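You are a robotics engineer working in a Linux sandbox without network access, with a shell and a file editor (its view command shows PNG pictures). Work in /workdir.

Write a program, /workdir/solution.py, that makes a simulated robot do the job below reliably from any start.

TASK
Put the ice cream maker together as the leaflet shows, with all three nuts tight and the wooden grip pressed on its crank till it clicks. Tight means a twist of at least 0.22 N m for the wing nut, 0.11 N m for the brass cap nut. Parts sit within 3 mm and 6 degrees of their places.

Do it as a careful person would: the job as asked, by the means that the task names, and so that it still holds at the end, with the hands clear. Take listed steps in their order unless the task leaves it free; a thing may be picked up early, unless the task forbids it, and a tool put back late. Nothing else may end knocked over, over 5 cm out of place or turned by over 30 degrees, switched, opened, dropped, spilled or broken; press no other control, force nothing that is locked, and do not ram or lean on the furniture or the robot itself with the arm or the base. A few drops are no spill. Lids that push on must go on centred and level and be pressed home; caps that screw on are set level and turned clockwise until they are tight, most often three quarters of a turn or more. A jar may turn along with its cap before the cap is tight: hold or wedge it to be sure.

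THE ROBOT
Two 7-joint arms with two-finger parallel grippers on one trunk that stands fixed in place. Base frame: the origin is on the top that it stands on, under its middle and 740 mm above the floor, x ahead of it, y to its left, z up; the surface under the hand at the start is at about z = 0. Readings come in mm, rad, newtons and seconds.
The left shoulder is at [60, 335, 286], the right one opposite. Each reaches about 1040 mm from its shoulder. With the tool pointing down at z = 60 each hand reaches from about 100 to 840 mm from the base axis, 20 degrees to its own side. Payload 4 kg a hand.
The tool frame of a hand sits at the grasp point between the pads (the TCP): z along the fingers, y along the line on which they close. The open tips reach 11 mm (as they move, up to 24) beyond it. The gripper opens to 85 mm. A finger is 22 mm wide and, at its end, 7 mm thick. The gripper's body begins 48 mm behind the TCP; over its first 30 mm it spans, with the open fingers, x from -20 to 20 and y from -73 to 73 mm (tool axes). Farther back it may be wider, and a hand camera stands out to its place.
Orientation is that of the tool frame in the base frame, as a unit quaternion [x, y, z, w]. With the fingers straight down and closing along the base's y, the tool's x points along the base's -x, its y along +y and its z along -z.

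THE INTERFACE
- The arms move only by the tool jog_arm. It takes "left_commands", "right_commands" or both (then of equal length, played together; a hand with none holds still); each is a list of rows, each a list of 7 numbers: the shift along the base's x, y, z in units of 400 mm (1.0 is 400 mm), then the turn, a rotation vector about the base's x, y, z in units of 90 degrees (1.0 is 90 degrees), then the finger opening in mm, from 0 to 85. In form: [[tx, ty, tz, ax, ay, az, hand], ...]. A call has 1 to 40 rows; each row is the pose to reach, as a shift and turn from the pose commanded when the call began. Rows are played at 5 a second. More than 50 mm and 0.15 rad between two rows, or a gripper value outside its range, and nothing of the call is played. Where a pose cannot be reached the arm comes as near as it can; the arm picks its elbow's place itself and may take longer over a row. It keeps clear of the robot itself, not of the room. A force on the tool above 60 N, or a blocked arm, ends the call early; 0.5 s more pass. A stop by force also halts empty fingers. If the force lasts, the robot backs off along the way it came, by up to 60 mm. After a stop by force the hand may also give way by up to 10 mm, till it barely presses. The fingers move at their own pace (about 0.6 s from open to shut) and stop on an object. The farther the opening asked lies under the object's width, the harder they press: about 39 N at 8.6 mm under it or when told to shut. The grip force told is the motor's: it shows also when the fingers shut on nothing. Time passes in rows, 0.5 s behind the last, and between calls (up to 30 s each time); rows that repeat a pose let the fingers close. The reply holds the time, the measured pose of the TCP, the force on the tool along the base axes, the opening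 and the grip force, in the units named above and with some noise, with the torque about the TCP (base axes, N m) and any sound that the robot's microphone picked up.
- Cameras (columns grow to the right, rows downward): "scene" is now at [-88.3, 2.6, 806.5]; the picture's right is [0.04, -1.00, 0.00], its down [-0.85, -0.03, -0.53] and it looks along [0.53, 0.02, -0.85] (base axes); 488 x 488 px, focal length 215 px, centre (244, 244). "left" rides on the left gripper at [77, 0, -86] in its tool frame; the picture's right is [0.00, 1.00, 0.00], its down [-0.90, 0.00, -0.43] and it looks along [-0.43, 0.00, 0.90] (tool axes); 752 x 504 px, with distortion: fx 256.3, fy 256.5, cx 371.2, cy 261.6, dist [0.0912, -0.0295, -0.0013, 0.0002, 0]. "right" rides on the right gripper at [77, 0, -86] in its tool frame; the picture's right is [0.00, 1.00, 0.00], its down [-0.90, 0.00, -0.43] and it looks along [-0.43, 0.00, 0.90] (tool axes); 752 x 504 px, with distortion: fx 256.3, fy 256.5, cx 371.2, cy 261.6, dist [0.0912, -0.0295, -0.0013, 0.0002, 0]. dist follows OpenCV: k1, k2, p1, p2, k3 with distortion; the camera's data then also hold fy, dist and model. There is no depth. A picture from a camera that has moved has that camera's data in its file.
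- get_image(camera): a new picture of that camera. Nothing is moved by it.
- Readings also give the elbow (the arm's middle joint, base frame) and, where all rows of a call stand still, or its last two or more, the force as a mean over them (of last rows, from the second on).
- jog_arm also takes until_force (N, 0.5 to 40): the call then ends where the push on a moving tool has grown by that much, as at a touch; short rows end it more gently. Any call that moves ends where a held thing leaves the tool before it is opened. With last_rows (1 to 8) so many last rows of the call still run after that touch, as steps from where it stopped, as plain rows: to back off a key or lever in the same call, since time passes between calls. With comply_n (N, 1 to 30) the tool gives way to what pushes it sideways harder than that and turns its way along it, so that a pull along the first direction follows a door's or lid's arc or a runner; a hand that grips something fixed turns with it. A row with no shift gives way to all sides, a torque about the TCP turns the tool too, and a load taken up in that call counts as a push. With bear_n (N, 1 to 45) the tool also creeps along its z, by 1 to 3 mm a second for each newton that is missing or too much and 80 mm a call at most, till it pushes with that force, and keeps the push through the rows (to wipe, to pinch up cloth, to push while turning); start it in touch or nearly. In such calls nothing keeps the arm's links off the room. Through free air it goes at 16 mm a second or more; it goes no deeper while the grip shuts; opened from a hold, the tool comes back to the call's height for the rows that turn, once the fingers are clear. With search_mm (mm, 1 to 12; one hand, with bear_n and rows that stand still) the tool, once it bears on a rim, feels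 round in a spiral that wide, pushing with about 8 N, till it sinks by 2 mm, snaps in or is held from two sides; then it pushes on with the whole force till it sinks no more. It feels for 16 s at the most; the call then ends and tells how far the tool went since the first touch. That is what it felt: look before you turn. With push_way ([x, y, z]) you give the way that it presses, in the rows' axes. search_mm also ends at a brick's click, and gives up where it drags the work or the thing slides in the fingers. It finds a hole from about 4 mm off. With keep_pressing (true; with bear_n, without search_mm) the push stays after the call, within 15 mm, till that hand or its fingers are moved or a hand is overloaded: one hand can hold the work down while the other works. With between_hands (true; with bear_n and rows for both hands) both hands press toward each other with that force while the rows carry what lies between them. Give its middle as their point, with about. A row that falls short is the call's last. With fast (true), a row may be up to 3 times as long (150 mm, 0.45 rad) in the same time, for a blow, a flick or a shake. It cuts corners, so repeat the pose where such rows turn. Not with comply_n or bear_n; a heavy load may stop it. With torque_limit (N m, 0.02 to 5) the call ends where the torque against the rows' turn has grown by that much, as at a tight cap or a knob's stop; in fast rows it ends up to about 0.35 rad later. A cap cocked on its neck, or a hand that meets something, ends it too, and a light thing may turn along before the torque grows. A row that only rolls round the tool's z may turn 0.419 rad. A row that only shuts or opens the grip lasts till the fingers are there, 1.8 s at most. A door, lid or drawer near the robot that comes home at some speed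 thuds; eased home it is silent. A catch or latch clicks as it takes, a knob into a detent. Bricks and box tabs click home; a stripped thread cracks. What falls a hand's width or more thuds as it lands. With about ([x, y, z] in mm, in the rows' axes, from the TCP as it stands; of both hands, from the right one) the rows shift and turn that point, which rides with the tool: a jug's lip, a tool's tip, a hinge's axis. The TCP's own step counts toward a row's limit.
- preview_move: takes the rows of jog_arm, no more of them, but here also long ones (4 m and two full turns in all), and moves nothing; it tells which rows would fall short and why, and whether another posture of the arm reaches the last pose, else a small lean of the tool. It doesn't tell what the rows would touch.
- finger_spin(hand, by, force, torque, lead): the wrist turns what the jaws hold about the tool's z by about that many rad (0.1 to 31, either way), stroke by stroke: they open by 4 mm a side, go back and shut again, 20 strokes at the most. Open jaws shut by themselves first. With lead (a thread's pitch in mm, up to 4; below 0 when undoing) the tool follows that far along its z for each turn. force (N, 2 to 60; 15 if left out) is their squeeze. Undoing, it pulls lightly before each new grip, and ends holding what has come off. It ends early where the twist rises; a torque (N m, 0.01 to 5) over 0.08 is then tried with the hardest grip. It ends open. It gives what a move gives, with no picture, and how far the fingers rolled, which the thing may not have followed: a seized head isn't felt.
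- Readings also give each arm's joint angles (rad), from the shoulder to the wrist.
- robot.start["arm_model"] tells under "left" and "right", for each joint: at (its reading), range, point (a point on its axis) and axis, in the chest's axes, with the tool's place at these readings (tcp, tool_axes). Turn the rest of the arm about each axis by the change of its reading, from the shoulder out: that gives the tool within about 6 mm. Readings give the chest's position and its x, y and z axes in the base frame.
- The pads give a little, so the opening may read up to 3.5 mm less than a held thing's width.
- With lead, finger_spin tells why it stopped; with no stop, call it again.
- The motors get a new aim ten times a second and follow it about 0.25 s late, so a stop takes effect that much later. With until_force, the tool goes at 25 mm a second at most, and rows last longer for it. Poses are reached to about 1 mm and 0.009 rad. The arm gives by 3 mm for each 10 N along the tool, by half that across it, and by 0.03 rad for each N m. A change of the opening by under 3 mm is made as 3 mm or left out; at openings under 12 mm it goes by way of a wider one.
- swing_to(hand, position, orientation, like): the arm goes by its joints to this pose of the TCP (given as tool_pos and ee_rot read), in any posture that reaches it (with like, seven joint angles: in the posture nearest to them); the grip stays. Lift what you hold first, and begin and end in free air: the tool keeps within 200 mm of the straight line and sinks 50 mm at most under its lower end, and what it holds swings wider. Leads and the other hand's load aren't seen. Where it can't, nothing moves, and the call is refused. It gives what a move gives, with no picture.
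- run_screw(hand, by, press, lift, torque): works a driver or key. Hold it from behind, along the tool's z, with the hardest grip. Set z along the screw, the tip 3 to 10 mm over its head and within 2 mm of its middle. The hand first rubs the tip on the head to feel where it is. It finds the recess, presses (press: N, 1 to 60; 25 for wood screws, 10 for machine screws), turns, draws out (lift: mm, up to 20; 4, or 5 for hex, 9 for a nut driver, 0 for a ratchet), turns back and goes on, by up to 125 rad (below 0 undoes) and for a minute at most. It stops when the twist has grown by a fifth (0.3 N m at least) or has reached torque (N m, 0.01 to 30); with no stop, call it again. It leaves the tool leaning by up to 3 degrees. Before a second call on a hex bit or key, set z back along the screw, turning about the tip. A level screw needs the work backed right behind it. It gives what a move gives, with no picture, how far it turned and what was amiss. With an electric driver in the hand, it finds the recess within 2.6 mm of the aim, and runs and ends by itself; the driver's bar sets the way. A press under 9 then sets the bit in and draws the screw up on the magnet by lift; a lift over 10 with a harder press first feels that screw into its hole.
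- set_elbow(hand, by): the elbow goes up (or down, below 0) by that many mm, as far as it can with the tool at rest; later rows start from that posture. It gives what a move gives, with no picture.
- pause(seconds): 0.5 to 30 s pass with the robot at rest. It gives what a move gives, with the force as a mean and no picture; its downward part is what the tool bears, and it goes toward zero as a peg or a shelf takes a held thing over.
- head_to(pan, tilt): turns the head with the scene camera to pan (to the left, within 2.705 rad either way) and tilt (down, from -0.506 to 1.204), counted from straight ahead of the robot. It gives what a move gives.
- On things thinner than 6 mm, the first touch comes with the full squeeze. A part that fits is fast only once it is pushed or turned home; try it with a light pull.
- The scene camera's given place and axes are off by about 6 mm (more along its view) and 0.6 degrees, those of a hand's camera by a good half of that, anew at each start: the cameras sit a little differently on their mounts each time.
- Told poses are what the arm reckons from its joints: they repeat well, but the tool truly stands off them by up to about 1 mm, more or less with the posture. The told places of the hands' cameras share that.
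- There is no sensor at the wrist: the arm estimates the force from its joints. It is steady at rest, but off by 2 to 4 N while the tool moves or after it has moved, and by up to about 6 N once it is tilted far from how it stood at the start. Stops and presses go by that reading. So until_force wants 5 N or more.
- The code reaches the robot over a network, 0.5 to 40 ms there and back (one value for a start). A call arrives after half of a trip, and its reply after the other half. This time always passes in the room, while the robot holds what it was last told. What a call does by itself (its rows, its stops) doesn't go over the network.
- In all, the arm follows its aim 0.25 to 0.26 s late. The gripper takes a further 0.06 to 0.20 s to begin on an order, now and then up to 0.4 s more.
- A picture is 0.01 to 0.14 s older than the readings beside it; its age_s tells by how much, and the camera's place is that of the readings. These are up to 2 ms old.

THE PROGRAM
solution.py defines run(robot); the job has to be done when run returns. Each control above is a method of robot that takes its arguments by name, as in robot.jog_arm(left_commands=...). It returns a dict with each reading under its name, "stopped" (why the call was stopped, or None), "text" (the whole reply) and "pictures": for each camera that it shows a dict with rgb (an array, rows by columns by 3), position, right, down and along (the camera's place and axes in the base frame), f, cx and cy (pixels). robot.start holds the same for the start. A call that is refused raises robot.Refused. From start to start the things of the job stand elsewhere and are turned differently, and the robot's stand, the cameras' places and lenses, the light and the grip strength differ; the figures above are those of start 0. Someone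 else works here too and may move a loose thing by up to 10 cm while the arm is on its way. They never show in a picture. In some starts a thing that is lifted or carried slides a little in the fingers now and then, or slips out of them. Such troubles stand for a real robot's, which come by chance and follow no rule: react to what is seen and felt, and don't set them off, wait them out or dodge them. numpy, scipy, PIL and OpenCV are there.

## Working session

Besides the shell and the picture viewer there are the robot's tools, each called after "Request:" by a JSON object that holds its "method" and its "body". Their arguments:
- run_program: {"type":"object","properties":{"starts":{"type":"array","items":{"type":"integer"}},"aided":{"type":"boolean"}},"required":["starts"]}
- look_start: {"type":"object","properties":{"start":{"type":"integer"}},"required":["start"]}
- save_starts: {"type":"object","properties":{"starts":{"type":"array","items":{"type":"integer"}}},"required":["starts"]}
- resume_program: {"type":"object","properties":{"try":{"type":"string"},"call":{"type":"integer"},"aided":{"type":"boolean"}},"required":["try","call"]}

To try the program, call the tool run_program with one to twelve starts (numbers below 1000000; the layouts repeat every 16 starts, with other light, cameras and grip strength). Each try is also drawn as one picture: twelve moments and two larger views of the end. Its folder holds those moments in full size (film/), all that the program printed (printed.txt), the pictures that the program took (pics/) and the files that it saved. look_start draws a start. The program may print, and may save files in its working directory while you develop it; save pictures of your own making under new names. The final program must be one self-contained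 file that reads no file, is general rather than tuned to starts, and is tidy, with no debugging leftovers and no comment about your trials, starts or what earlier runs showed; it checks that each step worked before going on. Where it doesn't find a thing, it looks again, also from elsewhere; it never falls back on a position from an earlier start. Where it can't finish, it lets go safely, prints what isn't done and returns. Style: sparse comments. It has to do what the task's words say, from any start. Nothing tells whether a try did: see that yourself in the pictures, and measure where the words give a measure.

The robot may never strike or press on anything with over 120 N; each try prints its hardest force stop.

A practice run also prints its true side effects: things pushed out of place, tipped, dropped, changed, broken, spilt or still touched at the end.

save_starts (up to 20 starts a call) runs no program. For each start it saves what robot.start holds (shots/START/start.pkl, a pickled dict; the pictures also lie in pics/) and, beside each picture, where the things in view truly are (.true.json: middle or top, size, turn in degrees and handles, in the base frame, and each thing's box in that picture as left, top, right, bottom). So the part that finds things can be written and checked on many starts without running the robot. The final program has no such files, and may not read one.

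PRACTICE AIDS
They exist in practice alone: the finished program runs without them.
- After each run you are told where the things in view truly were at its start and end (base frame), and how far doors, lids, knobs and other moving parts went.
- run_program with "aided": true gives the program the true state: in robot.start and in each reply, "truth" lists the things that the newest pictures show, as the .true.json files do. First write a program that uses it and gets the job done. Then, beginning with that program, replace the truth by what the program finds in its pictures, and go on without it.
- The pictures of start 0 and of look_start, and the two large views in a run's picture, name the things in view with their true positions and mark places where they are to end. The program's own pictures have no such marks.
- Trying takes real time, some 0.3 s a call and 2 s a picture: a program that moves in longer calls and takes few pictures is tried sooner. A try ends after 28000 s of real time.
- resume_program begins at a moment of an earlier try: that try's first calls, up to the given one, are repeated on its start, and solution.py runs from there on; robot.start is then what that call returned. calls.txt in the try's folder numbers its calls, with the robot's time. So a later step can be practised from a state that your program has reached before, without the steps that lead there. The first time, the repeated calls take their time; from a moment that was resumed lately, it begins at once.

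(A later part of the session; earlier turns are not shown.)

```bash
cd /workdir; cat src/g_hand.py src/h_cell.py
```

```text
# ---------------------------------------------------------------- moving a hand

def back(T, distance):
    return shifted(T, -distance * T[:3, 2])


def up(T, height):
    return shifted(T, height * EZ)


def along_line(A, B, step, turn_step=0.14):
    """Poses from just after A up to B."""
    shift, rotvec = B[:3, 3] - A[:3, 3], rotvec_of(B @ inverse(A))
    n = int(max(norm(shift) / step, norm(rotvec) / turn_step)) + 1
    return [moved_by(A, np.r_[shift, rotvec] * k / n) for k in range(1, n + 1)]


def carried(balls, tools):
    """The balls at each of these poses, as places and radii."""
    tools = np.reshape(tools, (-1, 4, 4))
    X = balls[:, :3] @ tools[:, :3, :3].transpose(0, 2, 1) + tools[:, None, :3, 3]
    return X, np.tile(balls[:, 3], (len(tools), 1))


class Hand:
    """One arm with its gripper and camera."""

    def __init__(self, cell, side):
        self.cell, self.side = cell, side
        start = cell.reply
        self.arm = Arm(start["arm_model"][side], start["chest position"])
        self.told_mount = inverse(self.tool) @ told_camera(start["pictures"][side])
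        self.mount, self.tint = self.told_mount, USUAL_TINT
        self.opening = 85.0
        self.held, self.hold, self.pinch = None, None, None
        self.outward = 1 if side == "left" else -1
        self.home = self.arm.postures(tool_down([300, 470 * self.outward, 420], 0.5 * self.outward))[0][0]

    def reading(self, name):
        return np.array(self.cell.reply[f"{self.side}_{name}"], float)

    @property
    def tool(self):
        return pose(self.reading("tool_pos"), Rotation.from_quat(self.reading("ee_rot")).as_matrix())

    @property
    def q(self):
        return self.reading("joint angles")

    @property
    def width(self):
        return float(self.reading("width"))

    @property
    def other(self):
        return self.cell.hands[self.side == "left"]

    def view_of(self, picture):
        tool = told_camera(picture) @ inverse(self.told_mount)
        robot = [(STAND, np.eye(4)), self.other.as_obstacle(), (Shape(self.as_obstacle()[0].solids[:2]), np.eye(4))]
        return View(picture, tool @ self.mount, tool, self.width, robot, self.tint)

    def calibrate(self, views):
        """Finds the camera's true place and hue from views with open fingers, and corrects these."""
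        self.mount = finger_mount(views)
        self.tint = table_tint(views)
        return [View(v.picture, v.tool @ self.mount, v.tool, 85, v.robot, self.tint) for v in views]

    def view_from(self, T):
        """What the camera would cover with the tool at this pose."""
        return View(self.cell.robot.start["pictures"][self.side], T @ self.mount, T, self.width)

    def look(self):
        self.rows([(0 * EZ, 0 * EZ, self.opening)])
        return self.view_of(self.cell.robot.get_image(camera=self.side)["pictures"][self.side])

    # what is in the way

    def as_obstacle(self):
        tool, points = self.tool, self.arm.links(self.q[None])[0]
        rods = [rod(a, b, 47) for a, b in zip(np.r_[[self.arm.shoulder], points[1:3]], points[1:])]
        hand = [apply(tool, s) for s in gripper_shape(round(self.width)).solids + WRIST]
        return Shape(rods + hand), np.eye(4)

    def links_clear(self, q, obstacles):
        points = self.arm.links(np.reshape(q, (-1, 7)))
        X = points[:, :-1] + np.linspace(0, 1, 7)[:, None, None, None] * np.diff(points, axis=1)
        return is_clear(X, np.full(X.shape[:-1], 60.0), obstacles)

    def own_balls(self):
        balls = hand_balls(2 * round(min(self.width, 84) / 2))
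        return balls if self.held is None else np.r_[balls, self.held.kind.balls_at(self.hold)]

    def swing_clear(self, start, goal, obstacles, margin):
        levers = np.array([700, 700, 500, 500, 300, 300, 150])
        q = np.linspace(start, goal, int(norm((goal - start) * levers) / 30) + 2)
        X, radius = carried(self.own_balls(), self.arm.forward(q)[0])
        return self.links_clear(q, obstacles) and is_clear(X, radius + margin, obstacles)

    def line_clear(self, A, B, obstacles, margin=0.0):
        """The margin is taken up over the first stretch of the way."""
        way = along_line(A, B, 10)
        X, radius = carried(self.own_balls(), way)
        return is_clear(X, radius + np.minimum(np.arange(len(way)) * 2.5, margin)[:, None], obstacles)

    def exits(self, q, obstacles, margin):
        """Postures in free air to which a straight move leads from q, the nearest first."""
        tool = self.arm.tool_at(q)
        for height in (0, 50, 110, 180, 270):
            for aside in (0 * EZ, *ring(0.4 * height, 0, 8), *ring(height, 0, 8)) if height else (0 * EZ,):
                end = self.arm.towards(q, shifted(tool, height * EZ + aside), 60.0) if height else q
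                if self.swing_clear(end, end, obstacles, margin):
                    if self.line_clear(tool, self.arm.tool_at(end), obstacles, margin / 2 - 10):
                        yield end
                        break

    def route(self, goal, obstacles):
        """Postures to swing through, from one straight out of here to one straight before the goal."""
        for margin in (40, 20):
            ends = self.exits(self.q, obstacles, margin), self.exits(goal, obstacles, margin)
            first, last = [], []
            for _ in range(5):
                for found, more in zip((first, last), ends):
                    found.extend(itertools.islice(more, 1))
                if first and last and self.swing_clear(first[-1], last[-1], obstacles, margin):
                    return first[-1], last[-1]
            halves = [next((q for q in found if self.swing_clear(q, self.home, obstacles, margin)), None)
                      for found in (first, last)]
            if all(q is not None for q in halves):
                return halves[0], self.home, halves[1]
        raise Trouble(f"no free way for the {self.side} arm")

    def posture_for(self, T, obstacles, onward=()):
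        """A posture at the pose from which each run of poses in onward can be followed.

        Gives the postures at the pose and at the ends of the runs, or None.
        """
        options, cost = self.arm.postures(T)
        cost = cost + 0.1 * norm((options - self.q)[:, :6])
        for q in options[np.argsort(cost)[:5]]:
            found = [q]
            for run in onward:
                found.append(q)
                for U in run:
                    found[-1] = None if found[-1] is None else self.arm.follow(found[-1], U)
                if found[-1] is None:
                    break
            else:
                if self.links_clear(found, obstacles):
                    return found
        return None

    # calls to the robot

    def note(self, reply):
        self.cell.reply = reply
        return reply["stopped"]

    def rows(self, steps, **options):
        """Plays steps of (shift, rotation vector, opening), counted from where the tool is."""
        rows = [[*map(float, np.r_[shift / 400, rotvec / (np.pi / 2), opening])] for shift, rotvec, opening in steps]
        self.opening = rows[-1][6]
        return self.note(self.cell.robot.jog_arm(**{f"{self.side}_commands": rows}, **options))

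    def line(self, T, step=40.0, rest=1, **options):
        """Goes straight to the pose; gives the reason if the robot stopped early."""
        A = self.tool
        step = max(step, gap(A, T)[0] / 36)
        steps = [(U[:3, 3] - A[:3, 3], rotvec_of(U @ inverse(A)), self.opening) for U in along_line(A, T, step)]
        return self.rows(steps + steps[-1:] * rest, **options)

    def move(self, T, step=40.0, within=3.0):
        """Goes straight to the pose and makes sure that it got there."""
        for _ in range(3):
            stopped = self.line(T, step)
            far, angle = gap(self.tool, T)
            if stopped or far + 100 * angle < within:
                break
        if stopped or far + 100 * angle > 5 + 2 * within:
            raise Trouble(f"the {self.side} hand did not get there ({stopped or 'out of reach'})")

    def jaws(self, opening):
        self.rows([(0 * EZ, 0 * EZ, np.clip(opening, 0, 85))] * 3)

    def swing(self, q, splits=4):
        """Goes by the joints, in legs short enough to keep close to a straight line."""
        tools = self.arm.forward(np.linspace(self.q, q, 9))[0]
        places = tools[:, :3, 3]
        straight = (norm(places - np.linspace(places[0], places[-1], 9)).max() < 130
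                    and places[:, 2].min() > places[[0, -1], 2].min() - 25)
        if straight:
            try:
                stopped = self.note(self.cell.robot.swing_to(
                    hand=self.side, position=places[-1].tolist(), like=q.tolist(),
                    orientation=Rotation.from_matrix(tools[-1, :3, :3]).as_quat().tolist()))
            except self.cell.robot.Refused:
                stopped = "nothing moved"
            if not stopped:
                return
            if "nothing moved" not in stopped:
                raise Trouble(f"the {self.side} arm did not get there ({stopped})")
        if splits == 0:
            return self.move(tools[-1], within=12)
        self.swing((self.q + q) / 2, splits - 1)
        self.swing(q, splits - 1)

    def travel(self, q):
        """Goes to the posture: straight out into free air, by the joints, and straight in."""
        path = self.route(q, [*self.cell.obstacles(), self.other.as_obstacle()])
        if norm(path[0] - self.q) > 0.01:
            self.move(self.arm.tool_at(path[0]), within=12)
        for posture in path[1:]:
            self.swing(posture)
        if norm(path[-1] - q) > 0.01:
            self.move(self.arm.tool_at(q), within=6)

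    def reach(self, T):
        """Travels to the pose if a posture reaches it."""
        obstacles = [*self.cell.obstacles(), self.other.as_obstacle()]
        found = self.posture_for(T, obstacles)
        if found is None or not is_clear(*carried(self.own_balls(), T), obstacles):
            return False
        self.travel(found[0])
        return True

    def park(self):
        if np.abs(self.q - self.home).max() > 0.2:
            self.travel(self.home)


def is_clear(X, radius, obstacles, margin=0.0):
    """Whether the balls keep off the table and off the obstacles, each a shape with its pose."""
    X, radius = X.reshape(-1, 3), radius.ravel()
    if len(X) == 0 or np.any(X[:, 2] < radius):
        return len(X) == 0
    low, high = X.min(0) - radius.max() - margin, X.max(0) + radius.max() + margin
    for shape, T in obstacles:
        corners = apply(T, shape.points)
        if np.all((corners.min(0) < high) & (corners.max(0) > low)):
            if shape.meets(apply(inverse(T), X), radius + margin):
                return False
    return True


# ---------------------------------------------------------------- keeping track of things

SURVEY = {"right": [(400, -200, 0.3, -10), (610, -220, 0.6, -3)],
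          "left": [(560, 80, 0.7, -10), (330, 150, 0.7, -10), (220, 120, 3.0, -10)]}
UNSEEN = Shape([box(-200, 1100, -900, 900, 0, 270)])
SEEN = 0.5


class Thing:
    """T is its pose while it lies about or sits in the machine, and None while it is held or lost."""

    def __init__(self, kind):
        self.kind, self.T, self.built_in = kind, None, False

    @property
    def middle(self):
        return apply(self.T, self.kind.shape.middle)


class Cell:
    """The robot and what it knows of the table."""

    def __init__(self, robot):
        self.robot, self.reply = robot, robot.start
        self.hands = [Hand(self, side) for side in HANDS]
        self.table, self.calibrated = None, False
        self.things = [Thing(kind) for kind in (
            pail_kind, leaflet_kind, can_kind, lid_kind, frame_kind, *board_kinds, crank_kind, dasher_kind,
            cap_kind, grip_kind, wing_kind, wing_kind)]
        (self.pail, self.leaflet, self.can, self.lid, self.frame, *self.boards, self.crank, self.dasher,
         self.cap, self.grip) = self.things[:-2]
        self.wing_nuts = self.things[-2:]

    def about(self, *without):
        return [t for t in self.things if t.T is not None and t not in without]

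    def obstacles(self, *without):
        found = [(t.kind.bulk, t.T) for t in self.about(*without)] + [(STAND, np.eye(4))]
        return found + [(UNSEEN, np.eye(4))] * (self.pail.T is None or self.leaflet.T is None)

    def occluders(self, *without):
        found = [(t.kind.bulk, t.T) for t in self.about(*without, *self.boards)]
        return found + [(h.held.kind.shape, h.tool @ h.hold) for h in self.hands if h.held not in (None, *without)]

    def shift(self, thing, T):
        """Notes a new pose; what is built in goes along with the pail."""
        if thing.T is not None:
            T = thing.kind.twin(T, thing.T)
            for part in self.about() if thing is self.pail else ():
                if part.built_in:
                    part.T = T @ inverse(thing.T) @ part.T
        thing.T = T

    def seek(self, thing, views, around=None):
        """Searches the views for the thing, all over the table or near a place."""
        kind = thing.kind
        step = 8 if kind.radius > 150 else 4 if around is None or kind.radius > 45 else 2.5
        low, high = (-60, -800), (980, 620)
        if around is not None:
            low, high = around[:2] - 130 - kind.radius, around[:2] + 130 + kind.radius
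        inside = [t for t in self.things if t.built_in and thing is self.pail]
        known = [(Shape(t.kind.shape.solids[1:]) if t in self.boards and thing not in self.boards else t.kind.shape, t.T)
                 for t in self.about(thing, *inside)]
        score, T = search(kind, Scan(views, low, high, step, known, self.table), self.occluders(thing, *inside))
        if score < 0.45:
            return 0.0
        self.shift(thing, T)
        return score

    def seek_boards(self, views):
        """The boards differ only in their rests: the better match of the two is taken first."""
        found = []
        for board in self.boards:
            found.append((self.seek(board, views), board.T))
            board.T = None
        first = int(found[1][0] > found[0][0])
        self.boards[first].T = found[first][1]
        self.seek(self.boards[1 - first], views)

    def overview(self, turn_by):
        """Pictures of the whole table from both hands and from the head."""
        views = []
        for hand in self.hands[::-1]:
            hand.other.park()
            hand.jaws(85)
            own = []
            for x, y, yaw, lean in SURVEY[hand.side]:
                if any(hand.reach(tool_down([x, y, z], yaw + turn_by, lean * DEG)) for z in (335, 365)):
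                    own.append(hand.look())
            hand.park()
            own.append(hand.look())
            views += own if self.calibrated else hand.calibrate(own)
        self.calibrated = True
        self.reply = self.robot.head_to(pan=0.0, tilt=1.05)
        picture = self.robot.get_image(camera="scene")["pictures"]["scene"]
        robot = [(STAND, np.eye(4))] + [hand.as_obstacle() for hand in self.hands]
        scene = View(picture, told_camera(picture), robot=robot)
        scene.tint = table_tint([scene])
        return views, scene

    def survey(self, wanted):
        """Finds all that lies about, and looks again from elsewhere while a wanted thing is missing."""
        for turn_by in (0, 1.3, -1.3):
            views, scene = self.overview(turn_by)
            if self.table is None:
                self.table = find_table([*views, scene])
            for thing in self.things:
                if thing.T is not None and not thing.built_in and not self.follow(thing, views):
                    thing.T = None if thing is not self.pail else thing.T
                    self.seek(thing, views)
                elif thing in self.boards and all(board.T is None for board in self.boards):
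                    self.seek_boards([*views, scene])
                elif thing.T is None:
                    self.seek(thing, [*views, scene] if thing.kind.radius > 150 else views)
            missing = [t.kind.name for t in wanted if t.T is None]
            if not missing:
                return
        raise Trouble(f"the {missing[0]} is not to be found")

    def follow(self, thing, views):
        """Corrects the thing's pose if the views show it about where it was."""
        kind = thing.kind
        others = self.occluders(thing)
        views = best_views(kind, thing.T, views, others)
        if not views:
            return False
        T = slide(kind.shape, thing.T, views, spread(8, 1.5), others)[1]
        score, T = max((fitted(kind, start, views, others) for start in (thing.T, T)), key=lambda fit: fit[0])
        if score > SEEN:
            self.shift(thing, T)
            return True
        return False

    def notice(self, view, *without):
        """Catches up with loose things that are in plain view and no longer where they were."""
        for thing in self.about(*without, self.leaflet, *self.boards):
            if thing.built_in or norm(thing.middle - view.eye) > 400:
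                continue
            others = self.occluders(thing)
            plain = view.shows(apply(thing.T, thing.kind.skin[::4]), others).mean() > 0.75
            if plain and likeness(thing.kind, thing.T, [view], others) < 0.2 and not self.follow(thing, [view]):
                self.seek(thing, [view], thing.middle)

    def viewpoints(self, thing, hands):
        """Poses from which a hand camera sees the thing, with their hands, the best first."""
        X = apply(thing.T, thing.kind.skin[::len(thing.kind.skin) // 30])
        distance = 140 + 1.3 * thing.kind.radius
        options = []
        for hand, yaw, lean, far in itertools.product(hands, np.arange(12) * 30 * DEG, (-10, 10, 30), (1, 1.5)):
            T = tool_down(0, yaw, lean * DEG)
            camera = T @ hand.mount
            T = shifted(T, thing.middle - apply(camera, far * distance * unit([0, -0.18, 1])))
            cost = hand.arm.postures(T, np.array([-0.5, 0, 0.5]))[1]
            if len(cost):
                eye = apply(T, hand.mount[:3, 3])
                hidden = np.any([shape.hides(apply(inverse(U), X), apply(inverse(U), eye))
                                 for shape, U in [(STAND, np.eye(4)), *self.occluders(thing)]], 0).mean()
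                options.append((cost[0] + 6 * hidden + 2 * far + gap(T, hand.tool)[0] / 600, hand, T))
        return [option[1:] for option in sorted(options, key=lambda option: option[0])]

    def look_at(self, thing, hands, views=()):
        """A close view of the thing from a direction that the given views do not have."""
        for hand, T in self.viewpoints(thing, hands):
            sight = thing.middle - apply(T, hand.mount[:3, 3])
            if all(between(sight, thing.middle - v.eye) > 25 * DEG for v in views):
                balls = hand_balls(84) + [0, 0, 0, 12]
                if is_clear(*carried(balls, T), self.obstacles()):
                    hand.other.park()
                    if hand.reach(T):
                        if hand.opening < 85:
                            hand.jaws(85)
                        return hand.look()
        raise Trouble(f"no place from which to see the {thing.kind.name}")

    def study(self, thing, views):
        """Takes the thing's pose from the newest close views; gives those that still hold."""
        kind, newest = thing.kind, views[-1:]
        self.notice(newest[0], thing)
        for some in (views[-3:], newest):
            if (self.follow(thing, some) if kind.radius > 45 else self.seek(thing, some, thing.middle)):
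                if likeness(kind, thing.T, newest, self.occluders(thing)) > SEEN - 0.1:
                    return some
        return newest if self.seek(thing, newest, thing.middle) else []

    def examine(self, thing, hands=None):
        """Looks closely from two sides; gives the views."""
        views = []
        for attempt in range(6):
            if thing.T is None:
                self.survey([thing])
            views = self.study(thing, [*views, self.look_at(thing, hands or self.hands, views)])
            if len(views) > 1:
                return views
            if not views and thing is not self.pail:
                thing.T = None
            elif not views:
                self.survey([thing])
        raise Trouble(f"the {thing.kind.name} is not to be made out")
```

```bash
cd /workdir; cat src/i_plan.py src/j_carry.py
```

```text
# ---------------------------------------------------------------- choosing grasps

STAND_OFF = 65.0
BULGES = np.r_[np.concatenate(WRIST), box(-30, 30, -45, 45, -100, -58), box(-14, 14, -50, 50, -38, -22)]
BULGES = BULGES[ConvexHull(BULGES).vertices]


class Access(NamedTuple):
    """How a hand gets to a grasp: with open fingers from behind, with the thing from above."""
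    cost: float
    tool: np.ndarray
    opening: float
    lift: np.ndarray
    behind: np.ndarray
    above: np.ndarray


class Seat(NamedTuple):
    """Where a part may go in the machine, from how high it is lowered, and in which grasps."""
    poses: np.ndarray
    rise: float
    allows: object
    hands: tuple = HANDS


class Plan(NamedTuple):
    """One carry: to the part's seat if goals is None, else to one of the goals on the table."""
    cost: float
    hand: Hand
    grasp: np.ndarray
    pinch: Pinch
    goals: object


def awkwardness(hand, poses, grasps):
    """A quick estimate of the cost of each grasp (columns) at each pose (rows)."""
    R = poses[:, :3, :3].transpose(0, 2, 1)
    places, pointing = grasps[:, :3, 3] @ R + poses[:, None, :3, 3], grasps[:, :3, 2] @ R
    upward = np.einsum("pi,gij->pgj", poses[:, 2, :3], grasps[:, :3, :3])
    possible = (upward[..., 2] < 0.05) & (np.abs(upward[..., 1]) < 0.6)
    upward, places, pointing = upward[possible], places[possible], pointing[possible]
    lowest = places[:, 2] + (upward @ BULGES.T).min(1)
    cost = np.full(possible.shape, np.inf)
    cost[possible] = np.where(lowest > 7, hand.arm.strain(places, pointing), np.inf) + (
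        (np.arccos(np.clip(-upward[:, 2], -1, 1)) / 0.9) ** 2 + (upward[:, 1] / 0.3) ** 2
        + np.maximum(20 - lowest, 0) / 8)
    return cost


class Planner(Cell):
    """Chooses how to take a part and where to put it down on the way."""

    def access(self, hand, thing, T, grasp, width, rise=None):
        """The way to the grasp with the thing at T: lying about, or in its seat if rise is given."""
        kind, tool = thing.kind, T @ grasp
        obstacles = self.obstacles(thing)
        if not is_clear(*carried(hand_balls(round(width)), tool), obstacles):
            return None
        way = [back(tool, share * STAND_OFF) for share in (0, 0.15, 0.4, 0.7, 1)]
        for play, cost in ((20, 0.0), (12, 0.7), (7, 3.0)):
            opening = round(width + play)
            balls = carried(hand_balls(opening), way)
            if is_clear(*balls, [*obstacles, (kind.bulk, T)]):
                break
        else:
            return None
        loose = self.obstacles(thing, *self.boards)
        cost += 0.8 * sum(not is_clear(*balls, loose, margin) for margin in (3, 8))
        lift = (rise or 50) * EZ
        if rise is None:
            load = np.r_[hand_balls(round(width)), kind.balls_at(inverse(grasp))]
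            for aside in (0 * EZ, *ring(20, 0, 8), None):
                if aside is None:
                    cost += 5
                elif is_clear(*carried(load, [shifted(tool, k * (lift + aside)) for k in (0.3, 0.6, 1)]), loose):
                    lift = lift + aside
                    break
        found = hand.posture_for(tool, obstacles, ([way[-1]], [shifted(tool, lift)]))
        if found is None:
            return None
        return Access(cost + 0.5 * hand.arm.cost(np.array(found)).max(), tool, opening, lift, *found[1:])

    def free_spots(self, thing, count=4):
        """Level places with room around them, as points on the table or on a board."""
        X = grid(np.arange(200.0, 720, 15), np.arange(-420.0, 520, 15), [0])
        reach = thing.kind.radius + 12
        room = depth_within(self.table, X) - reach
        cost = np.where(room > 30, 2 * np.maximum(1 - room / 130, 0) ** 2, np.inf)
        cost += np.min([((norm(X - hand.arm.shoulder) - 580) / 200) ** 2 for hand in self.hands], 0)
        for board in set(self.about()) & set(self.boards):
            within = (SLAB.max(0) - np.abs(apply(inverse(board.T), X)))[:, :2].min(1)
            cost[np.abs(within) < 0.7 * reach + 8] = np.inf
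            X[within > 0, 2] = SLAB[:, 2].max()
        for shape, T in self.obstacles(thing):
            skin = apply(T, np.concatenate(shape.skins))
            skin = skin[skin[:, 2] > (9.5 if shape.solids[0] is SLAB else 0)]
            room = cKDTree(skin[:, :2]).query(X[:, :2])[0] - reach
            cost += np.where(room > 10, 3 * np.maximum(1 - room / (50 + min(skin[:, 2].max(), 150)), 0) ** 2, np.inf)
        spots = []
        while len(spots) < count and np.isfinite(cost.min()):
            spots.append((X[cost.argmin()], cost.min()))
            cost[norm(X - spots[-1][0]) < 90] = np.inf
        return spots

    def stopovers(self, thing):
        """Poses to put the thing down in, with their costs: upright ones, then ones lying as now."""
        kind, upward = thing.kind, thing.T[2, :3]
        usual = min(kind.rests[0], key=lambda rest: -max(rest @ twin for twin in (upward, upward * [-1, -1, 1])))
        if kind.folds == 0:
            usual = unit(upward * [1, 1, 0]) * norm(usual[:2]) + usual[2] * EZ
        elif usual[:2] @ upward[:2] < 0:
            usual = usual * [-1, -1, 1]
        spots = self.free_spots(thing)
        for way_up in [EZ] * (kind is not dasher_kind) + [usual] * bool(usual[2] < 0.9):
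            found = [(shifted(kind.resting(way_up, yaw, spot[2]), spot * [1, 1, 0]), cost)
                     for spot, cost in spots for yaw in np.arange(24) * 15 * DEG]
            if found:
                yield np.array([T for T, _ in found]), np.array([cost for _, cost in found])

    def plan(self, thing, seat, regrasp_cost):
        """The first carry of the cheapest way from where the thing lies to its seat."""
        grasps, pinches = thing.kind.grasps
        own = np.array([pinch.cost for pinch in pinches])
        allowed = np.array([seat.allows(grasp, pinch) for grasp, pinch in zip(grasps, pinches)])
        goals = seat.poses
        onward = {hand: awkwardness(hand, goals, grasps) + np.where(allowed & (hand.side in seat.hands), 0, np.inf)
                  for hand in self.hands}
        for poses, costs in self.stopovers(thing):
            there = {hand: awkwardness(hand, poses, grasps) for hand in self.hands}
            rest = np.min([(there[hand] + own + onward[hand].min(0)).min(1) for hand in self.hands], 0)
            onward = {hand: np.r_[onward[hand], there[hand] + (rest + 0.5 * costs + regrasp_cost)[:, None]]
                      for hand in self.hands}
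            goals = np.r_[goals, poses]
        options = []
        for hand in self.hands:
            first = awkwardness(hand, thing.T[None], grasps)[0] + own
            total = first + onward[hand].min(0)
            options += [(total[k], first[k], hand, k) for k in np.flatnonzero(np.isfinite(total))]
        best = Plan(np.inf, None, None, None, None)
        for estimate, first, hand, k in sorted(options, key=lambda option: option[0])[:500]:
            if estimate + 0.6 > best.cost:
                break
            pick = self.access(hand, thing, thing.T, grasps[k], pinches[k].width)
            order = np.argsort(onward[hand][:, k])[:40]
            order = order[np.isfinite(onward[hand][order, k])]
            for j in order if pick else ():
                cost = first + pick.cost + onward[hand][j, k]
                if cost + 0.3 > best.cost:
                    break
                final = j < len(seat.poses)
                put = self.access(hand, thing, goals[j], grasps[k], pinches[k].width, seat.rise if final else None)
                if put and cost + put.cost < best.cost:
                    others = order[(order >= len(seat.poses)) & (onward[hand][order, k] < onward[hand][j, k] + 1)]
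                    best = Plan(cost + put.cost, hand, grasps[k], pinches[k], None if final else goals[[j, *others]])
        if best.hand is None:
            raise Trouble(f"no way to take hold of the {thing.kind.name}")
        return best


# ---------------------------------------------------------------- taking and carrying parts

LEVELS = np.array([0.0, 8.0, 18.0])


class Slipped(Trouble):
    """A part has left the fingers."""


def settled(kind, T):
    """The pose with small errors of tilt and height taken out."""
    if kind.floor == 0 or between(T[:3, 2], EZ) < (3.5 if kind.radius > 45 else 9) * DEG:
        T = turned(T, np.cross(T[:3, 2], EZ), apply(T, kind.shape.middle))
    drop = LEVELS - kind.lowest(T)
    drop = drop[np.abs(drop).argmin()]
    return up(T, drop) if abs(drop) < 3.5 else T


def in_fingers(tool, hold, pinch, shift, swing):
    """A prior for a held thing, which can slide along the pads and swing about their line."""
    def prior(T):
        H = inverse(tool) @ T
        return np.r_[(apply(H, pinch.point) - apply(hold, pinch.point)) / [shift, 0.5, shift],
                     rotvec_of(H @ inverse(hold)) / [0.02, swing, 0.03]]
    return prior


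class Carrier(Planner):
    """Takes parts, checks how they sit in the fingers, and puts them down."""

    def pinpoint(self, thing, view):
        """Corrects a resting thing's place from one close view."""
        T = settled(thing.kind, thing.T)
        prior = near(T, np.array([5, 5, 0.3]), np.array([0.01, 0.01, 0.1]))
        self.shift(thing, refine(thing.kind.shape, T, [view], prior, self.occluders(thing)))

    def pick(self, thing, plan, views):
        """Takes the thing and lifts it; tells whether it is in the fingers."""
        hand, grasp, pinch = plan.hand, plan.grasp, plan.pinch
        way = self.access(hand, thing, thing.T, grasp, pinch.width)
        hand.other.park()
        hand.travel(way.behind)
        for _ in range(3):
            hand.jaws(way.opening)
            views = self.study(thing, [*views, hand.look()])
            if not views:
                return False
            self.pinpoint(thing, views[-1])
            way = self.access(hand, thing, thing.T, grasp, pinch.width)
            far, angle = gap(back(way.tool, STAND_OFF), hand.tool) if way else (np.inf, 0)
            if far > 30 or angle > 0.3:
                return False
            if far < 7 and way.opening == hand.opening:
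                break
            hand.move(back(way.tool, STAND_OFF))
        hand.move(back(way.tool, 25), within=1.5)
        touched = hand.line(way.tool, step=3, rest=2, until_force=8)
        if not touched:
            hand.jaws(0)
        if touched or not pinch.width - 4.5 < max(hand.width, 0.1) < pinch.width + 3 or hand.width < 1:
            self.let_go(hand, way.opening)
            return False
        hold = inverse(hand.tool) @ thing.T
        across = hold[:3, :3] @ pinch.way
        hold = turned(hold, np.cross(across, EY * np.sign(across[1])), apply(hold, pinch.point))
        hand.held, hand.hold, hand.pinch = thing, shifted(hold, -apply(hold, pinch.point) * EY), pinch
        thing.T = None
        hand.line(shifted(hand.tool, way.lift), step=12)
        self.check_hold(hand)
        return True

    def let_go(self, hand, opening, distance=STAND_OFF):
        if hand.held is not None:
            hand.held.T, hand.held = hand.tool @ hand.hold, None
        hand.jaws(opening)
        hand.line(back(hand.tool, distance), step=15)

    def check_hold(self, hand):
        """Measures how the part sits in the fingers; gives the picture."""
        view = hand.look()
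        thing, pinch = hand.held, hand.pinch
        kind = thing.kind
        if hand.width < max(1, pinch.width - 8):
            hand.held = None
            raise Slipped(f"the {kind.name} slipped out of the fingers")
        T = view.tool @ hand.hold
        fit = refine(kind.shape, T, [view], in_fingers(view.tool, hand.hold, pinch, 0.7, 0.05))
        best = (support(kind.shape, fit, [view]) + 0.06, fit)
        shifts = grid(np.arange(-8, 8.1), [0], np.arange(-8, 14.1)) @ view.tool[:3, :3].T
        swung = [slide(kind.shape, turned(T, angle * DEG * view.tool[:3, 1], apply(T, pinch.point)), [view], shifts)
                 for angle in range(-40, 41, 4)]
        for _, start in sorted(swung, key=lambda item: -item[0])[:3]:
            fit = refine(kind.shape, start, [view], in_fingers(view.tool, hand.hold, pinch, 4, 0.4))
            best = max(best, (support(kind.shape, fit, [view]), fit), key=lambda item: item[0])
        hand.hold = inverse(view.tool) @ kind.twin(best[1], T)
        return view

    def bring(self, hand, goals, rise=None):
        """Carries the held thing to above the handiest of the goals; gives that goal and the way to it."""
        grasp = inverse(hand.hold)
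        costs = awkwardness(hand, goals, grasp[None])[:, 0] + (0.02 if rise is None else 0) * np.arange(len(goals))
        best = (np.inf, None, None)
        for j in np.argsort(costs):
            if costs[j] >= best[0]:
                break
            way = self.access(hand, hand.held, goals[j], grasp, hand.pinch.width, rise)
            if way and costs[j] + way.cost < best[0]:
                best = (costs[j] + way.cost, goals[j], way)
        if best[1] is None:
            raise Trouble(f"no way to bring the {hand.held.kind.name} there")
        hand.travel(best[2].above)
        return best[1:]

    def set_down(self, hand, goals):
        goal, way = self.bring(hand, goals)
        self.check_hold(hand)
        tool = goal @ inverse(hand.hold)
        hand.move(up(tool, 12))
        hand.line(up(tool, -0.8), step=1.5, rest=2, until_force=6)
        self.let_go(hand, way.opening)

    def fetch(self, thing, seat):
        """Gets the part into a hand, held so that it can go to its seat."""
        for attempt in range(9):
            views = self.examine(thing)
            thing.T = settled(thing.kind, thing.T)
            plan = self.plan(thing, seat, 3 + 0.5 * attempt)
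            if self.pick(thing, plan, views):
                if plan.goals is None:
                    return plan.hand
                self.set_down(plan.hand, plan.goals)
        raise Trouble(f"the {thing.kind.name} is not to be had")

    def sight(self, hand, X):
        """Moves a little so that the camera sees these points of the machine past the held part."""
        A, obstacles = hand.tool, self.obstacles()
        ahead = unit((A @ hand.mount)[:3, 2] * [1, 1, 0])
        options = []
        for along, across, rise in grid([0, 40, 80, -40, -80, -120], [0, -45, 45], [0, 50]):
            T = shifted(A, along * ahead + across * np.cross(EZ, ahead) + rise * EZ)
            view = hand.view_from(T)
            shown = view.shows(X, [(hand.held.kind.shape, T @ hand.hold)] if hand.held else ())
            shown &= view.inside(view.project(X), 25)
            options.append((gap(A, T)[0] / 500 + 0.6 * between(view.eye - X.mean(0), EZ) - 2 * shown.mean(), T))
        for _, T in sorted(options, key=lambda option: option[0]):
            if hand.arm.follow(hand.q, T) is not None and hand.line_clear(A, T, obstacles):
                hand.move(T)
                break
        view = self.check_hold(hand) if hand.held else hand.look()
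        if not self.follow(self.pail, [view]) and not self.seek(self.pail, [view], self.pail.middle):
            raise Trouble("the pail is not where it was")
        self.pinpoint(self.pail, view)
        return view
```

```bash
cd /workdir; cat dev/harness.py dev/mk.py dev/show.sh; cat /tmp/xc.py; echo ------; cat /tmp/x19.py; echo -----; cat /tmp/x16.py
```

```text
# ================= dev harness
import base64, pickle, time, traceback
np.set_printoptions(precision=1, suppress=True, linewidth=220)
LOG = open('log.txt', 'w')
class Proxy:
    def __init__(s, robot): s.r, s.start, s.Refused, s.n, s.t = robot, robot.start, robot.Refused, CALL0, 0
    def __getattr__(s, name):
        def call(**kw):
            try: o = getattr(s.r, name)(**kw)
            except s.Refused as e: log('REFUSED', name, e); raise
            if name == 'swing_to' and (o['stopped'] or np.abs(np.array(kw['like']) - o[kw['hand'] + '_joint angles']).max() > 0.3): log('SWING', o[kw['hand'] + '_joint angles'], np.round(kw['like'], 2).tolist(), np.round(kw['position']))
            s.n += 1; s.t = o.get('time', s.t)
            extra = {k: v for k, v in o.items() if not any(x in k for x in ('tool_pos', 'ee_rot', 'wrist_force', '_moment', '_width', 'grasp_force', 'joint', 'elbow', 'chest', 'head', 'truth', 'pictures', 'text', 'time', 'stopped', 'mean force', 'taken', 'stops so far'))}
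            if name != 'get_image' and (extra or o['stopped'] or len(kw) > 1 and name == 'jog_arm'):
                h = kw.get('hand') or ('left' if 'left_commands' in kw else 'right')
                log('    ', name, h[0], {k: v for k, v in kw.items() if 'commands' not in k and k not in ('position', 'orientation', 'like', 'hand')}, o[h + '_tool_pos'], 'F', o[h + '_wrist_force'], 'Mz', o[h + '_moment'][2], 'w', o[h + '_width'], (o['stopped'] or '').replace('stopped in ', '').replace('the commanded pose now lies on the row', '')[:110], extra or '')
            return o
        return call
def log(*a):
    print('%3d %4.0fs' % (PX.n, PX.t), *a, file=LOG, flush=True)
def fmt(x):
    if isinstance(x, Thing): return x.kind.name
    if isinstance(x, Kind): return x.name
    if isinstance(x, Hand): return x.side
    if isinstance(x, np.ndarray) and x.shape == (4, 4): return '%s z%s yaw %.1f' % (x[:3, 3], np.array2string(x[:3, 2], precision=3), heading(x[:3, 0]) / DEG)
    if isinstance(x, (float, np.floating)): return '%.2f' % x
    if isinstance(x, (list, tuple)): return '(' + ', '.join(fmt(y) for y in x) + ')' if len(x) < 3 and not any(isinstance(y, View) for y in x) else '[%d]' % len(x)
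    if isinstance(x, (bool, np.bool_, int, str)) or x is None: return str(x)
    return '.'
def watch(owner, name, after=None):
    f = owner[name] if isinstance(owner, dict) else getattr(owner, name)
    def g(*a, **k):
        t = time.process_time()
        try: r = f(*a, **k)
        except Trouble as e: log(name, 'TROUBLE', e); raise
        t = time.process_time() - t
        log(name, *[fmt(x) for x in a if isinstance(x, (Thing, Kind))], '->', fmt(r), after(r, *a) or '' if after else '', '(%.1fs)' % t if t > 1.5 else '')
        return r
    if isinstance(owner, dict): owner[name] = g
    else: setattr(owner, name, g)
def snap(view, items, name):
    c = view.project(apply(items[0][1], items[0][0].middle)); half = int(np.clip(view.f[0] * norm(items[0][0].points - items[0][0].middle).max() / norm(apply(items[0][1], items[0][0].middle) - view.eye) * 1.3 + 25, 60, 300)); s = 260 / half
    M = np.array([[s, 0, 260 - s * c[0]], [0, s, 260 - s * c[1]]]); im = cv2.warpAffine(view.rgb[..., ::-1], M, (520, 520), flags=cv2.INTER_CUBIC)
    for k, (shape, T) in enumerate(items):
        for u in view.contour(shape, T, step=max(1, 7 / s))[1] @ M[:, :2].T + M[:, 2]:
            cv2.circle(im, tuple((u * 16).astype(int).tolist()), 16, [(255, 255, 0), (255, 0, 255), (0, 255, 255)][k % 3], -1, cv2.LINE_AA, 4)
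    cv2.imwrite('v%03d_%s.jpg' % (PX.n, name.replace(' ', '')), im)
    pickle.dump((view.picture, view.camera, view.tool, view.tint, [T for _, T in items], getattr(view, 'width', 85)), open('v%03d_%s.pkl' % (PX.n, name.replace(' ', '')), 'wb'))
TRUE = {'pail': 'ice cream pail', 'can': 'cream can', 'dasher': 'dasher', 'lid': 'can lid', 'frame': 'cross frame', 'crank': 'crank arm', 'cap nut': 'brass cap nut', 'grip': 'crank grip', 'wing nut': 'wing nut'}
def truth(name, cam='scene'):
    if 'truth' in PX.start:
        log('   TRUTH', name, [(t['centre'], t['yaw'], t['tilt'], t['foot_top_z']) for t in PX.get_image(camera=cam)['truth'] if t['name'] == TRUE[name]])
def save_state(job, tag):
    state = dict(things=[(t.T, t.built_in) for t in job.things], table=job.table, hands=[(h.told_mount, h.mount, h.tint, h.opening, None if h.held is None else job.things.index(h.held), h.hold, getattr(h, 'pinch', None) and tuple(h.pinch)) for h in job.hands], start={k: START[k] for k in ('arm_model', 'chest position', 'pictures')}, call=PX.n)
    state['start']['pictures'] = {k: {a: b for a, b in v.items() if a != 'rgb'} for k, v in state['start']['pictures'].items()}
    pickle.dump(state, open('state_%s.pkl' % tag, 'wb')); log('STATE', tag, 'call', PX.n)
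def make(cls, robot):
    global PX, START
    PX = Proxy(robot); START = PX.start
    if STATE is None: return cls(PX)
    state = pickle.loads(base64.b64decode(STATE)); START = PX.start = {**PX.start, **state['start']}
    for k in HANDS: START['pictures'][k]['rgb'] = np.zeros((504, 752, 3), np.uint8)
    job = cls(PX); job.table, job.calibrated = state['table'], True
    for t, x in zip(job.things, state['things']): t.T, t.built_in = x
    for h, x in zip(job.hands, state['hands']):
        h.told_mount, h.mount, h.tint, h.opening, k, h.hold, p = x; h.held = None if k is None else job.things[k]; h.pinch = p and Pinch(*p)
    return job

def _studied(r, c, t, views):
    if t.T is not None: snap(views[-1], [(t.kind.shape, t.T)], t.kind.name); return fmt(t.T) + ' like ' + ' '.join('%.2f' % likeness(t.kind, t.T, [v], c.occluders(t)) for v in views[-3:])
watch(Cell, 'study', _studied)
watch(Cell, 'survey')
def _held(r, c, h):
    snap(r, [(h.held.kind.shape, r.tool @ h.hold)], 'hold_' + h.held.kind.name)
    return '%s pinch at %s axis %s w %.1f sup %.2f' % (h.held.kind.name, apply(h.hold, h.pinch.point), np.array2string(h.hold[:3, 2], precision=3), h.width, support(h.held.kind.shape, r.tool @ h.hold, [r]))
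watch(Carrier, 'check_hold', _held)
def _planned(p, c, t, *a):
    A = t.T @ p.grasp
    return '%s cost %.1f lean %.0f/%.0f pinch %s w%.0f at %s %s' % (p.hand.side, p.cost, between(A[:3, 2], -EZ) / DEG, np.arcsin(A[2, 1]) / DEG, p.pinch.point, p.pinch.width, apply(inverse(p.grasp), p.pinch.point), 'final' if p.goals is None else fmt(p.goals[0]))
watch(Planner, 'plan', _planned)
def _pinned(r, c, t, v):
    snap(v, [(t.kind.shape, t.T)], 'pin_' + t.kind.name); return fmt(t.T)
watch(Carrier, 'pinpoint', _pinned)
watch(Carrier, 'pick')
def lean_of(G): return between(G[:3, 2], -EZ) / DEG
def around(T): return np.array([T @ upright(0, a) for a in np.arange(24) * 15 * DEG])
def pic(h, name, items=None):
    v = h.look()
    if items: snap(v, items, name)
    else: cv2.imwrite('v%03d_%s.jpg' % (PX.n, name), v.rgb[..., ::-1])
    return v
"""mk.py [-r run tag] files... : builds a dev solution.py (src + harness + files)"""
import sys, glob, base64, pickle, py_compile
a = sys.argv[1:]; head = 'STATE, CALL0 = None, 0\n'
if a and a[0] == '-r':
    b = open(f'/workdir/runs/{a[1]}/state_{a[2]}.pkl', 'rb').read(); n = pickle.loads(b)['call']
    head = f'STATE, CALL0 = {base64.b64encode(b)!r}, {n}\nTAG0 = {a[2]!r}\n'; print('resume', a[1], 'call', n); a = a[3:]
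else: head += 'TAG0 = None\n'
s = ''.join(open(f).read() for f in sorted(glob.glob('/workdir/src/*.py'))) + '\n' + head + ''.join(open(f).read() for f in ['/workdir/dev/harness.py', *a])
open('/workdir/solution.py', 'w').write(s); py_compile.compile('/workdir/solution.py', doraise=True)
#!/bin/sh
# show.sh [run] : log of the newest (or given) run without plain moves, and a montage of its overlays
R=${1:-$(ls -d /workdir/runs/* | tail -1)}; [ -d "$R" ] || R=/workdir/runs/$1
cut -c1-${W:-230} $R/log.txt | tail -${N:-70}; cat $R/printed.txt | tail -5
F=$(ls $R/v*.jpg 2>/dev/null | tail -${P:-15}); [ -n "$F" ] && python3 /workdir/dev/mont.py - ${S:-0.6} 5 $F
def run(robot):
    c = make(Carrier, robot)
    try: go(c)
    except Exception: log(traceback.format_exc()[-600:])
def find_shaft(c, view, reach=10):
    h = [h for h in c.hands if h.held]; others = c.occluders(c.dasher)
    foot = apply(c.pail.T, [0, 0, 19.5])
    starts = [pose(foot, axes(o + 207 * EZ, c.dasher.T[:3, 0])) for o in spread(reach, 1.5)]
    T = max(starts, key=lambda T: support(DASHER, T, [view], others))
    c.dasher.T = refine(DASHER, T, [view], near(T, np.array([1.5, 1.5, 0.3]), np.array([0.03, 0.03, 0.1])), others, (3, 2, 1.5))
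    snap(view, [(DASHER, c.dasher.T)], 'shaft'); top = apply(c.dasher.T, [0, 0, 207]); log('shaft', fmt(c.dasher.T), 'top', top, support(DASHER, c.dasher.T, [view], others))
    return top
def still(h, n=3, **kw): return h.rows([(0 * EZ, 0 * EZ, h.opening)] * n, **kw)
def where(h): log('   held at', fmt(h.tool @ h.hold))
def do_can(c):
    views = c.examine(c.pail); c.pail.T = settled(pail_kind, c.pail.T)
    seat = Seat(around(c.pail.T @ pose([0, 0, 16])), 170, lambda G, p: lean_of(G) < 20)
    h = c.fetch(c.can, seat)
    goal, way = c.bring(h, seat.poses, seat.rise); P0 = c.pail.T
    c.sight(h, apply(c.pail.T, ring(95, 160, 16))); goal = c.pail.T @ inverse(P0) @ goal
    tool = goal @ inverse(h.hold)
    h.move(up(tool, 170)); h.move(up(tool, 25)); h.line(up(tool, -4), step=2, until_force=7)
    where(h); c.let_go(h, way.opening); c.can.built_in = True; c.can.T = goal
    truth('can'); save_state(c, 'can')
def do_dasher(c):
    seat = Seat(around(c.pail.T @ pose([0, 0, 19.5])), 165, lambda G, p: p.point[2] > 150 and lean_of(G) < 65 and G[2, 0] < 0.01)
    h = c.fetch(c.dasher, seat)
    goal, way = c.bring(h, seat.poses, seat.rise); P0 = c.pail.T
    c.sight(h, apply(c.pail.T, ring(95, 160, 16))); goal = c.pail.T @ inverse(P0) @ goal; truth('pail')
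    tool = goal @ inverse(h.hold)
    h.move(up(tool, 150)); truth('dasher'); 
    assert not h.line(up(tool, 15), step=5, until_force=7)
    h.line(up(tool, -8), step=1, until_force=6); where(h)
    c.let_go(h, way.opening); c.dasher.built_in = True; truth('dasher'); save_state(c, 'dasher')
def do_lid(c):
    seat = Seat(around(c.pail.T @ pose([0, 0, 154])), 95, lambda G, p: lean_of(G) < 20)
    h = c.fetch(c.lid, seat)
    goal, way = c.bring(h, seat.poses, seat.rise); P0 = c.pail.T; save_state(c, 'lid_held')
    v = c.sight(h, apply(c.pail.T, np.r_[ring(10, 226, 8), ring(48, 161, 8)])); goal = c.pail.T @ inverse(P0) @ goal
    top = find_shaft(c, v); off = (top - goal[:3, 3]) * [1, 1, 0]
    tool = goal @ inverse(h.hold)
    h.move(up(shifted(tool, off), 85)); 
    assert not h.line(up(shifted(tool, off), 50), step=3, until_force=6)
    h.line(up(tool, 16), step=3, until_force=8); truth('lid'); truth('dasher')
    h.line(up(tool, -8), step=1, until_force=6); where(h); truth('lid')
    for f in (12, 20, 30):
        still(h, 8, bear_n=f); where(h); truth('lid')
    c.let_go(h, way.opening, 80); c.lid.built_in = True; truth('lid'); truth('dasher')
    pic(h, 'after', [(LID, c.lid.T)]); save_state(c, 'lid')
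def do_frame(c):
    seat = Seat(np.array([c.pail.T @ upright([0, 0, LUG_Z], a) for a in (0, np.pi)]), 60, lambda G, p: lean_of(G) < 20)
    h = c.fetch(c.frame, seat)
    goal, way = c.bring(h, seat.poses, seat.rise); P0 = c.pail.T; save_state(c, 'frame_held')
    return h, goal, way, P0
def twist(h, angle, dz=0, step=0.2, **kw):
    n = int(abs(angle) / step) + 1; z = -EZ
    return h.rows([(dz * k / n * EZ, angle * k / n * z, h.opening) for k in range(1, n + 1)] + [(dz * EZ, angle * z, h.opening)], **kw)
def nut_truth(h, name='wing nut'):
    return [(t['centre'], t['yaw'], t['tilt'], t['foot_top_z']) for t in PX.get_image(camera=h.side)['truth'] if t['name'] == TRUE[name] and t['centre'][2] > 150]
def said(c): return c.reply['text'].split('head pan, tilt:')[1][14:].replace('\n', ' | ')[:300]
------
def side_views(c, h, thing, name, leans=(40,), dist=110):
    n = 0
    for lean in leans:
        for yaw in np.arange(0, 360, 30) * DEG:
            T = tool_down(0, yaw, lean * DEG); cam = T @ h.mount
            T = shifted(T, thing.middle - apply(cam, dist * unit([0, -0.3, 1])))
            if is_clear(*carried(hand_balls(84) + [0, 0, 0, 5], T), c.obstacles()) and h.reach(T):
                h.jaws(85); pic(h, name, [(thing.kind.shape, thing.T)]); n += 1; break
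def go(c):
    h = c.hands[1]; b = h.other; b.opening = 15; h.opening = 40
    c.let_go(h, 44); c.cap.T = c.pail.T @ pose([0, 0, 216]); c.cap.built_in = True
    b.jaws(30); b.line(back(b.tool, 65), step=15); truth('crank'); truth('dasher'); b.park()
    side_views(c, h, c.cap, 'capside', (50, 62), 120); truth('cap nut', 'right')
    pin = lambda: c.crank.T @ pose([65, 0, 8])
    seat = Seat(around(pin()), 45, lambda G, p: lean_of(G) < 5)
    h = c.fetch(c.grip, seat); truth('grip', h.side)
    goal, way = c.bring(h, seat.poses, seat.rise); save_state(c, 'grip_held')
    v = c.sight(h, apply(pin(), ring(8, 25, 8)))
    T = upright(apply(c.pail.T, [0, 0, 204]), heading(c.crank.T[:3, 0]))
    c.crank.T = refine(CRANK, T, [v], near(T, np.array([1.5, 1.5, 0.2]), np.array([0.015, 0.015, 0.1])), c.occluders(c.crank))
    log('crank', fmt(c.crank.T)); snap(v, [(CRANK, c.crank.T)], 'crank'); truth('crank')
    top = apply(c.crank.T, [65, 0, 36]); log('top', top)
    goal = pose(top, goal)
    h.hold = turned(h.hold, np.cross(h.hold[:3, 2], -EZ), apply(h.hold, [0, 0, 25]))
    tool = goal @ inverse(h.hold)
    h.move(up(tool, 8), within=1); pic(h, 'above', [(GRIP, h.tool @ h.hold), (CRANK, c.crank.T)]); truth('grip', h.side)
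    h.line(up(tool, -32), step=1, until_force=6); where(h); truth('grip', h.side); log(said(c)); pic(h, 'down', [(GRIP, h.tool @ h.hold), (CRANK, c.crank.T)])
    save_state(c, 'grip_down')
    if (h.tool @ h.hold)[2, 3] > 232: return
    for f in (8, 14, 20, 28):
        still(h, 8, bear_n=f); where(h); log(said(c)); truth('grip', h.side); truth('crank')
    pic(h, 'down', [(GRIP, h.tool @ h.hold), (CRANK, c.crank.T)])
    c.let_go(h, 50); c.grip.built_in = True; truth('grip', h.side)
    side_views(c, h, c.grip, 'gripside', (50, 62), 120)
-----
SWEEP = Shape([lathe((28, 214), (28, 240), sides=16), lathe((28, 235), (55, 255), (55, 320), sides=16), lathe((103, 315), (103, 420), sides=16)])
def braces(c, hand, crank):
    pin, radial = apply(crank, [65, 0, 26]), heading(crank[:3, 0])
    out = []
    for aside, lean in grid(np.arange(-60, 61, 15) * DEG, np.array([45, 55, 65, 75, -75]) * DEG):
        T = back(tool_down(pin, radial + aside + np.pi * (lean > 0), lean), 16)
        out.append((hand.arm.strain(T[None, :3, 3], T[None, :3, 2])[0] + aside ** 2, T))
    obs = c.obstacles(c.crank)
    for cost, T in sorted(out, key=lambda o: o[0]):
        if np.isfinite(cost) and is_clear(*carried(hand_balls(30), [T, back(T, 40)]), [*obs, (SWEEP, c.pail.T)], 3):
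            q = hand.posture_for(T, obs, ([back(T, 65)],))
            if q is not None: return cost, T, q
def go(c):
    h = c.hands[1]; b = h.other; yaw = 45 * DEG
    twist(h, -wrap(yaw - heading((h.tool @ h.hold)[:3, 0]))); where(h)
    c.let_go(h, 42); c.crank.built_in = True; truth('crank'); truth('dasher')
    cost, B, q = braces(c, b, c.crank.T); log('brace', cost, fmt(B), q)
    seat = Seat(around(c.pail.T @ pose([0, 0, 216])), 40, lambda G, p: lean_of(G) < 5, ('right',))
    h = c.fetch(c.cap, seat); truth('cap nut', h.side)
    goal, way = c.bring(h, seat.poses, seat.rise); P0 = c.pail.T
    v = c.sight(h, apply(c.pail.T, ring(8, 225, 8))); goal = c.pail.T @ inverse(P0) @ goal
    h.hold = turned(h.hold, np.cross(h.hold[:3, 2], -EZ), apply(h.hold, [0, 0, 10])); tool = goal @ inverse(h.hold)
    h.move(up(tool, 20), within=1); truth('cap nut', h.side); b.jaws(30)
    h.line(up(tool, -4), step=1, until_force=6); where(h); truth('cap nut', h.side)
    still(h, 5, bear_n=6); where(h); log(h.q)
    save_state(c, 'cap_on0')
    b.travel(q[1]); v = pic(b, 'brace', [(CRANK, c.crank.T), (CAP_NUT, h.tool @ h.hold)])
    b.line(B, step=4, until_force=7); b.jaws(15); pic(b, 'brace2', [(CRANK, c.crank.T), (CAP_NUT, h.tool @ h.hold)])
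    save_state(c, 'cap_on')
```

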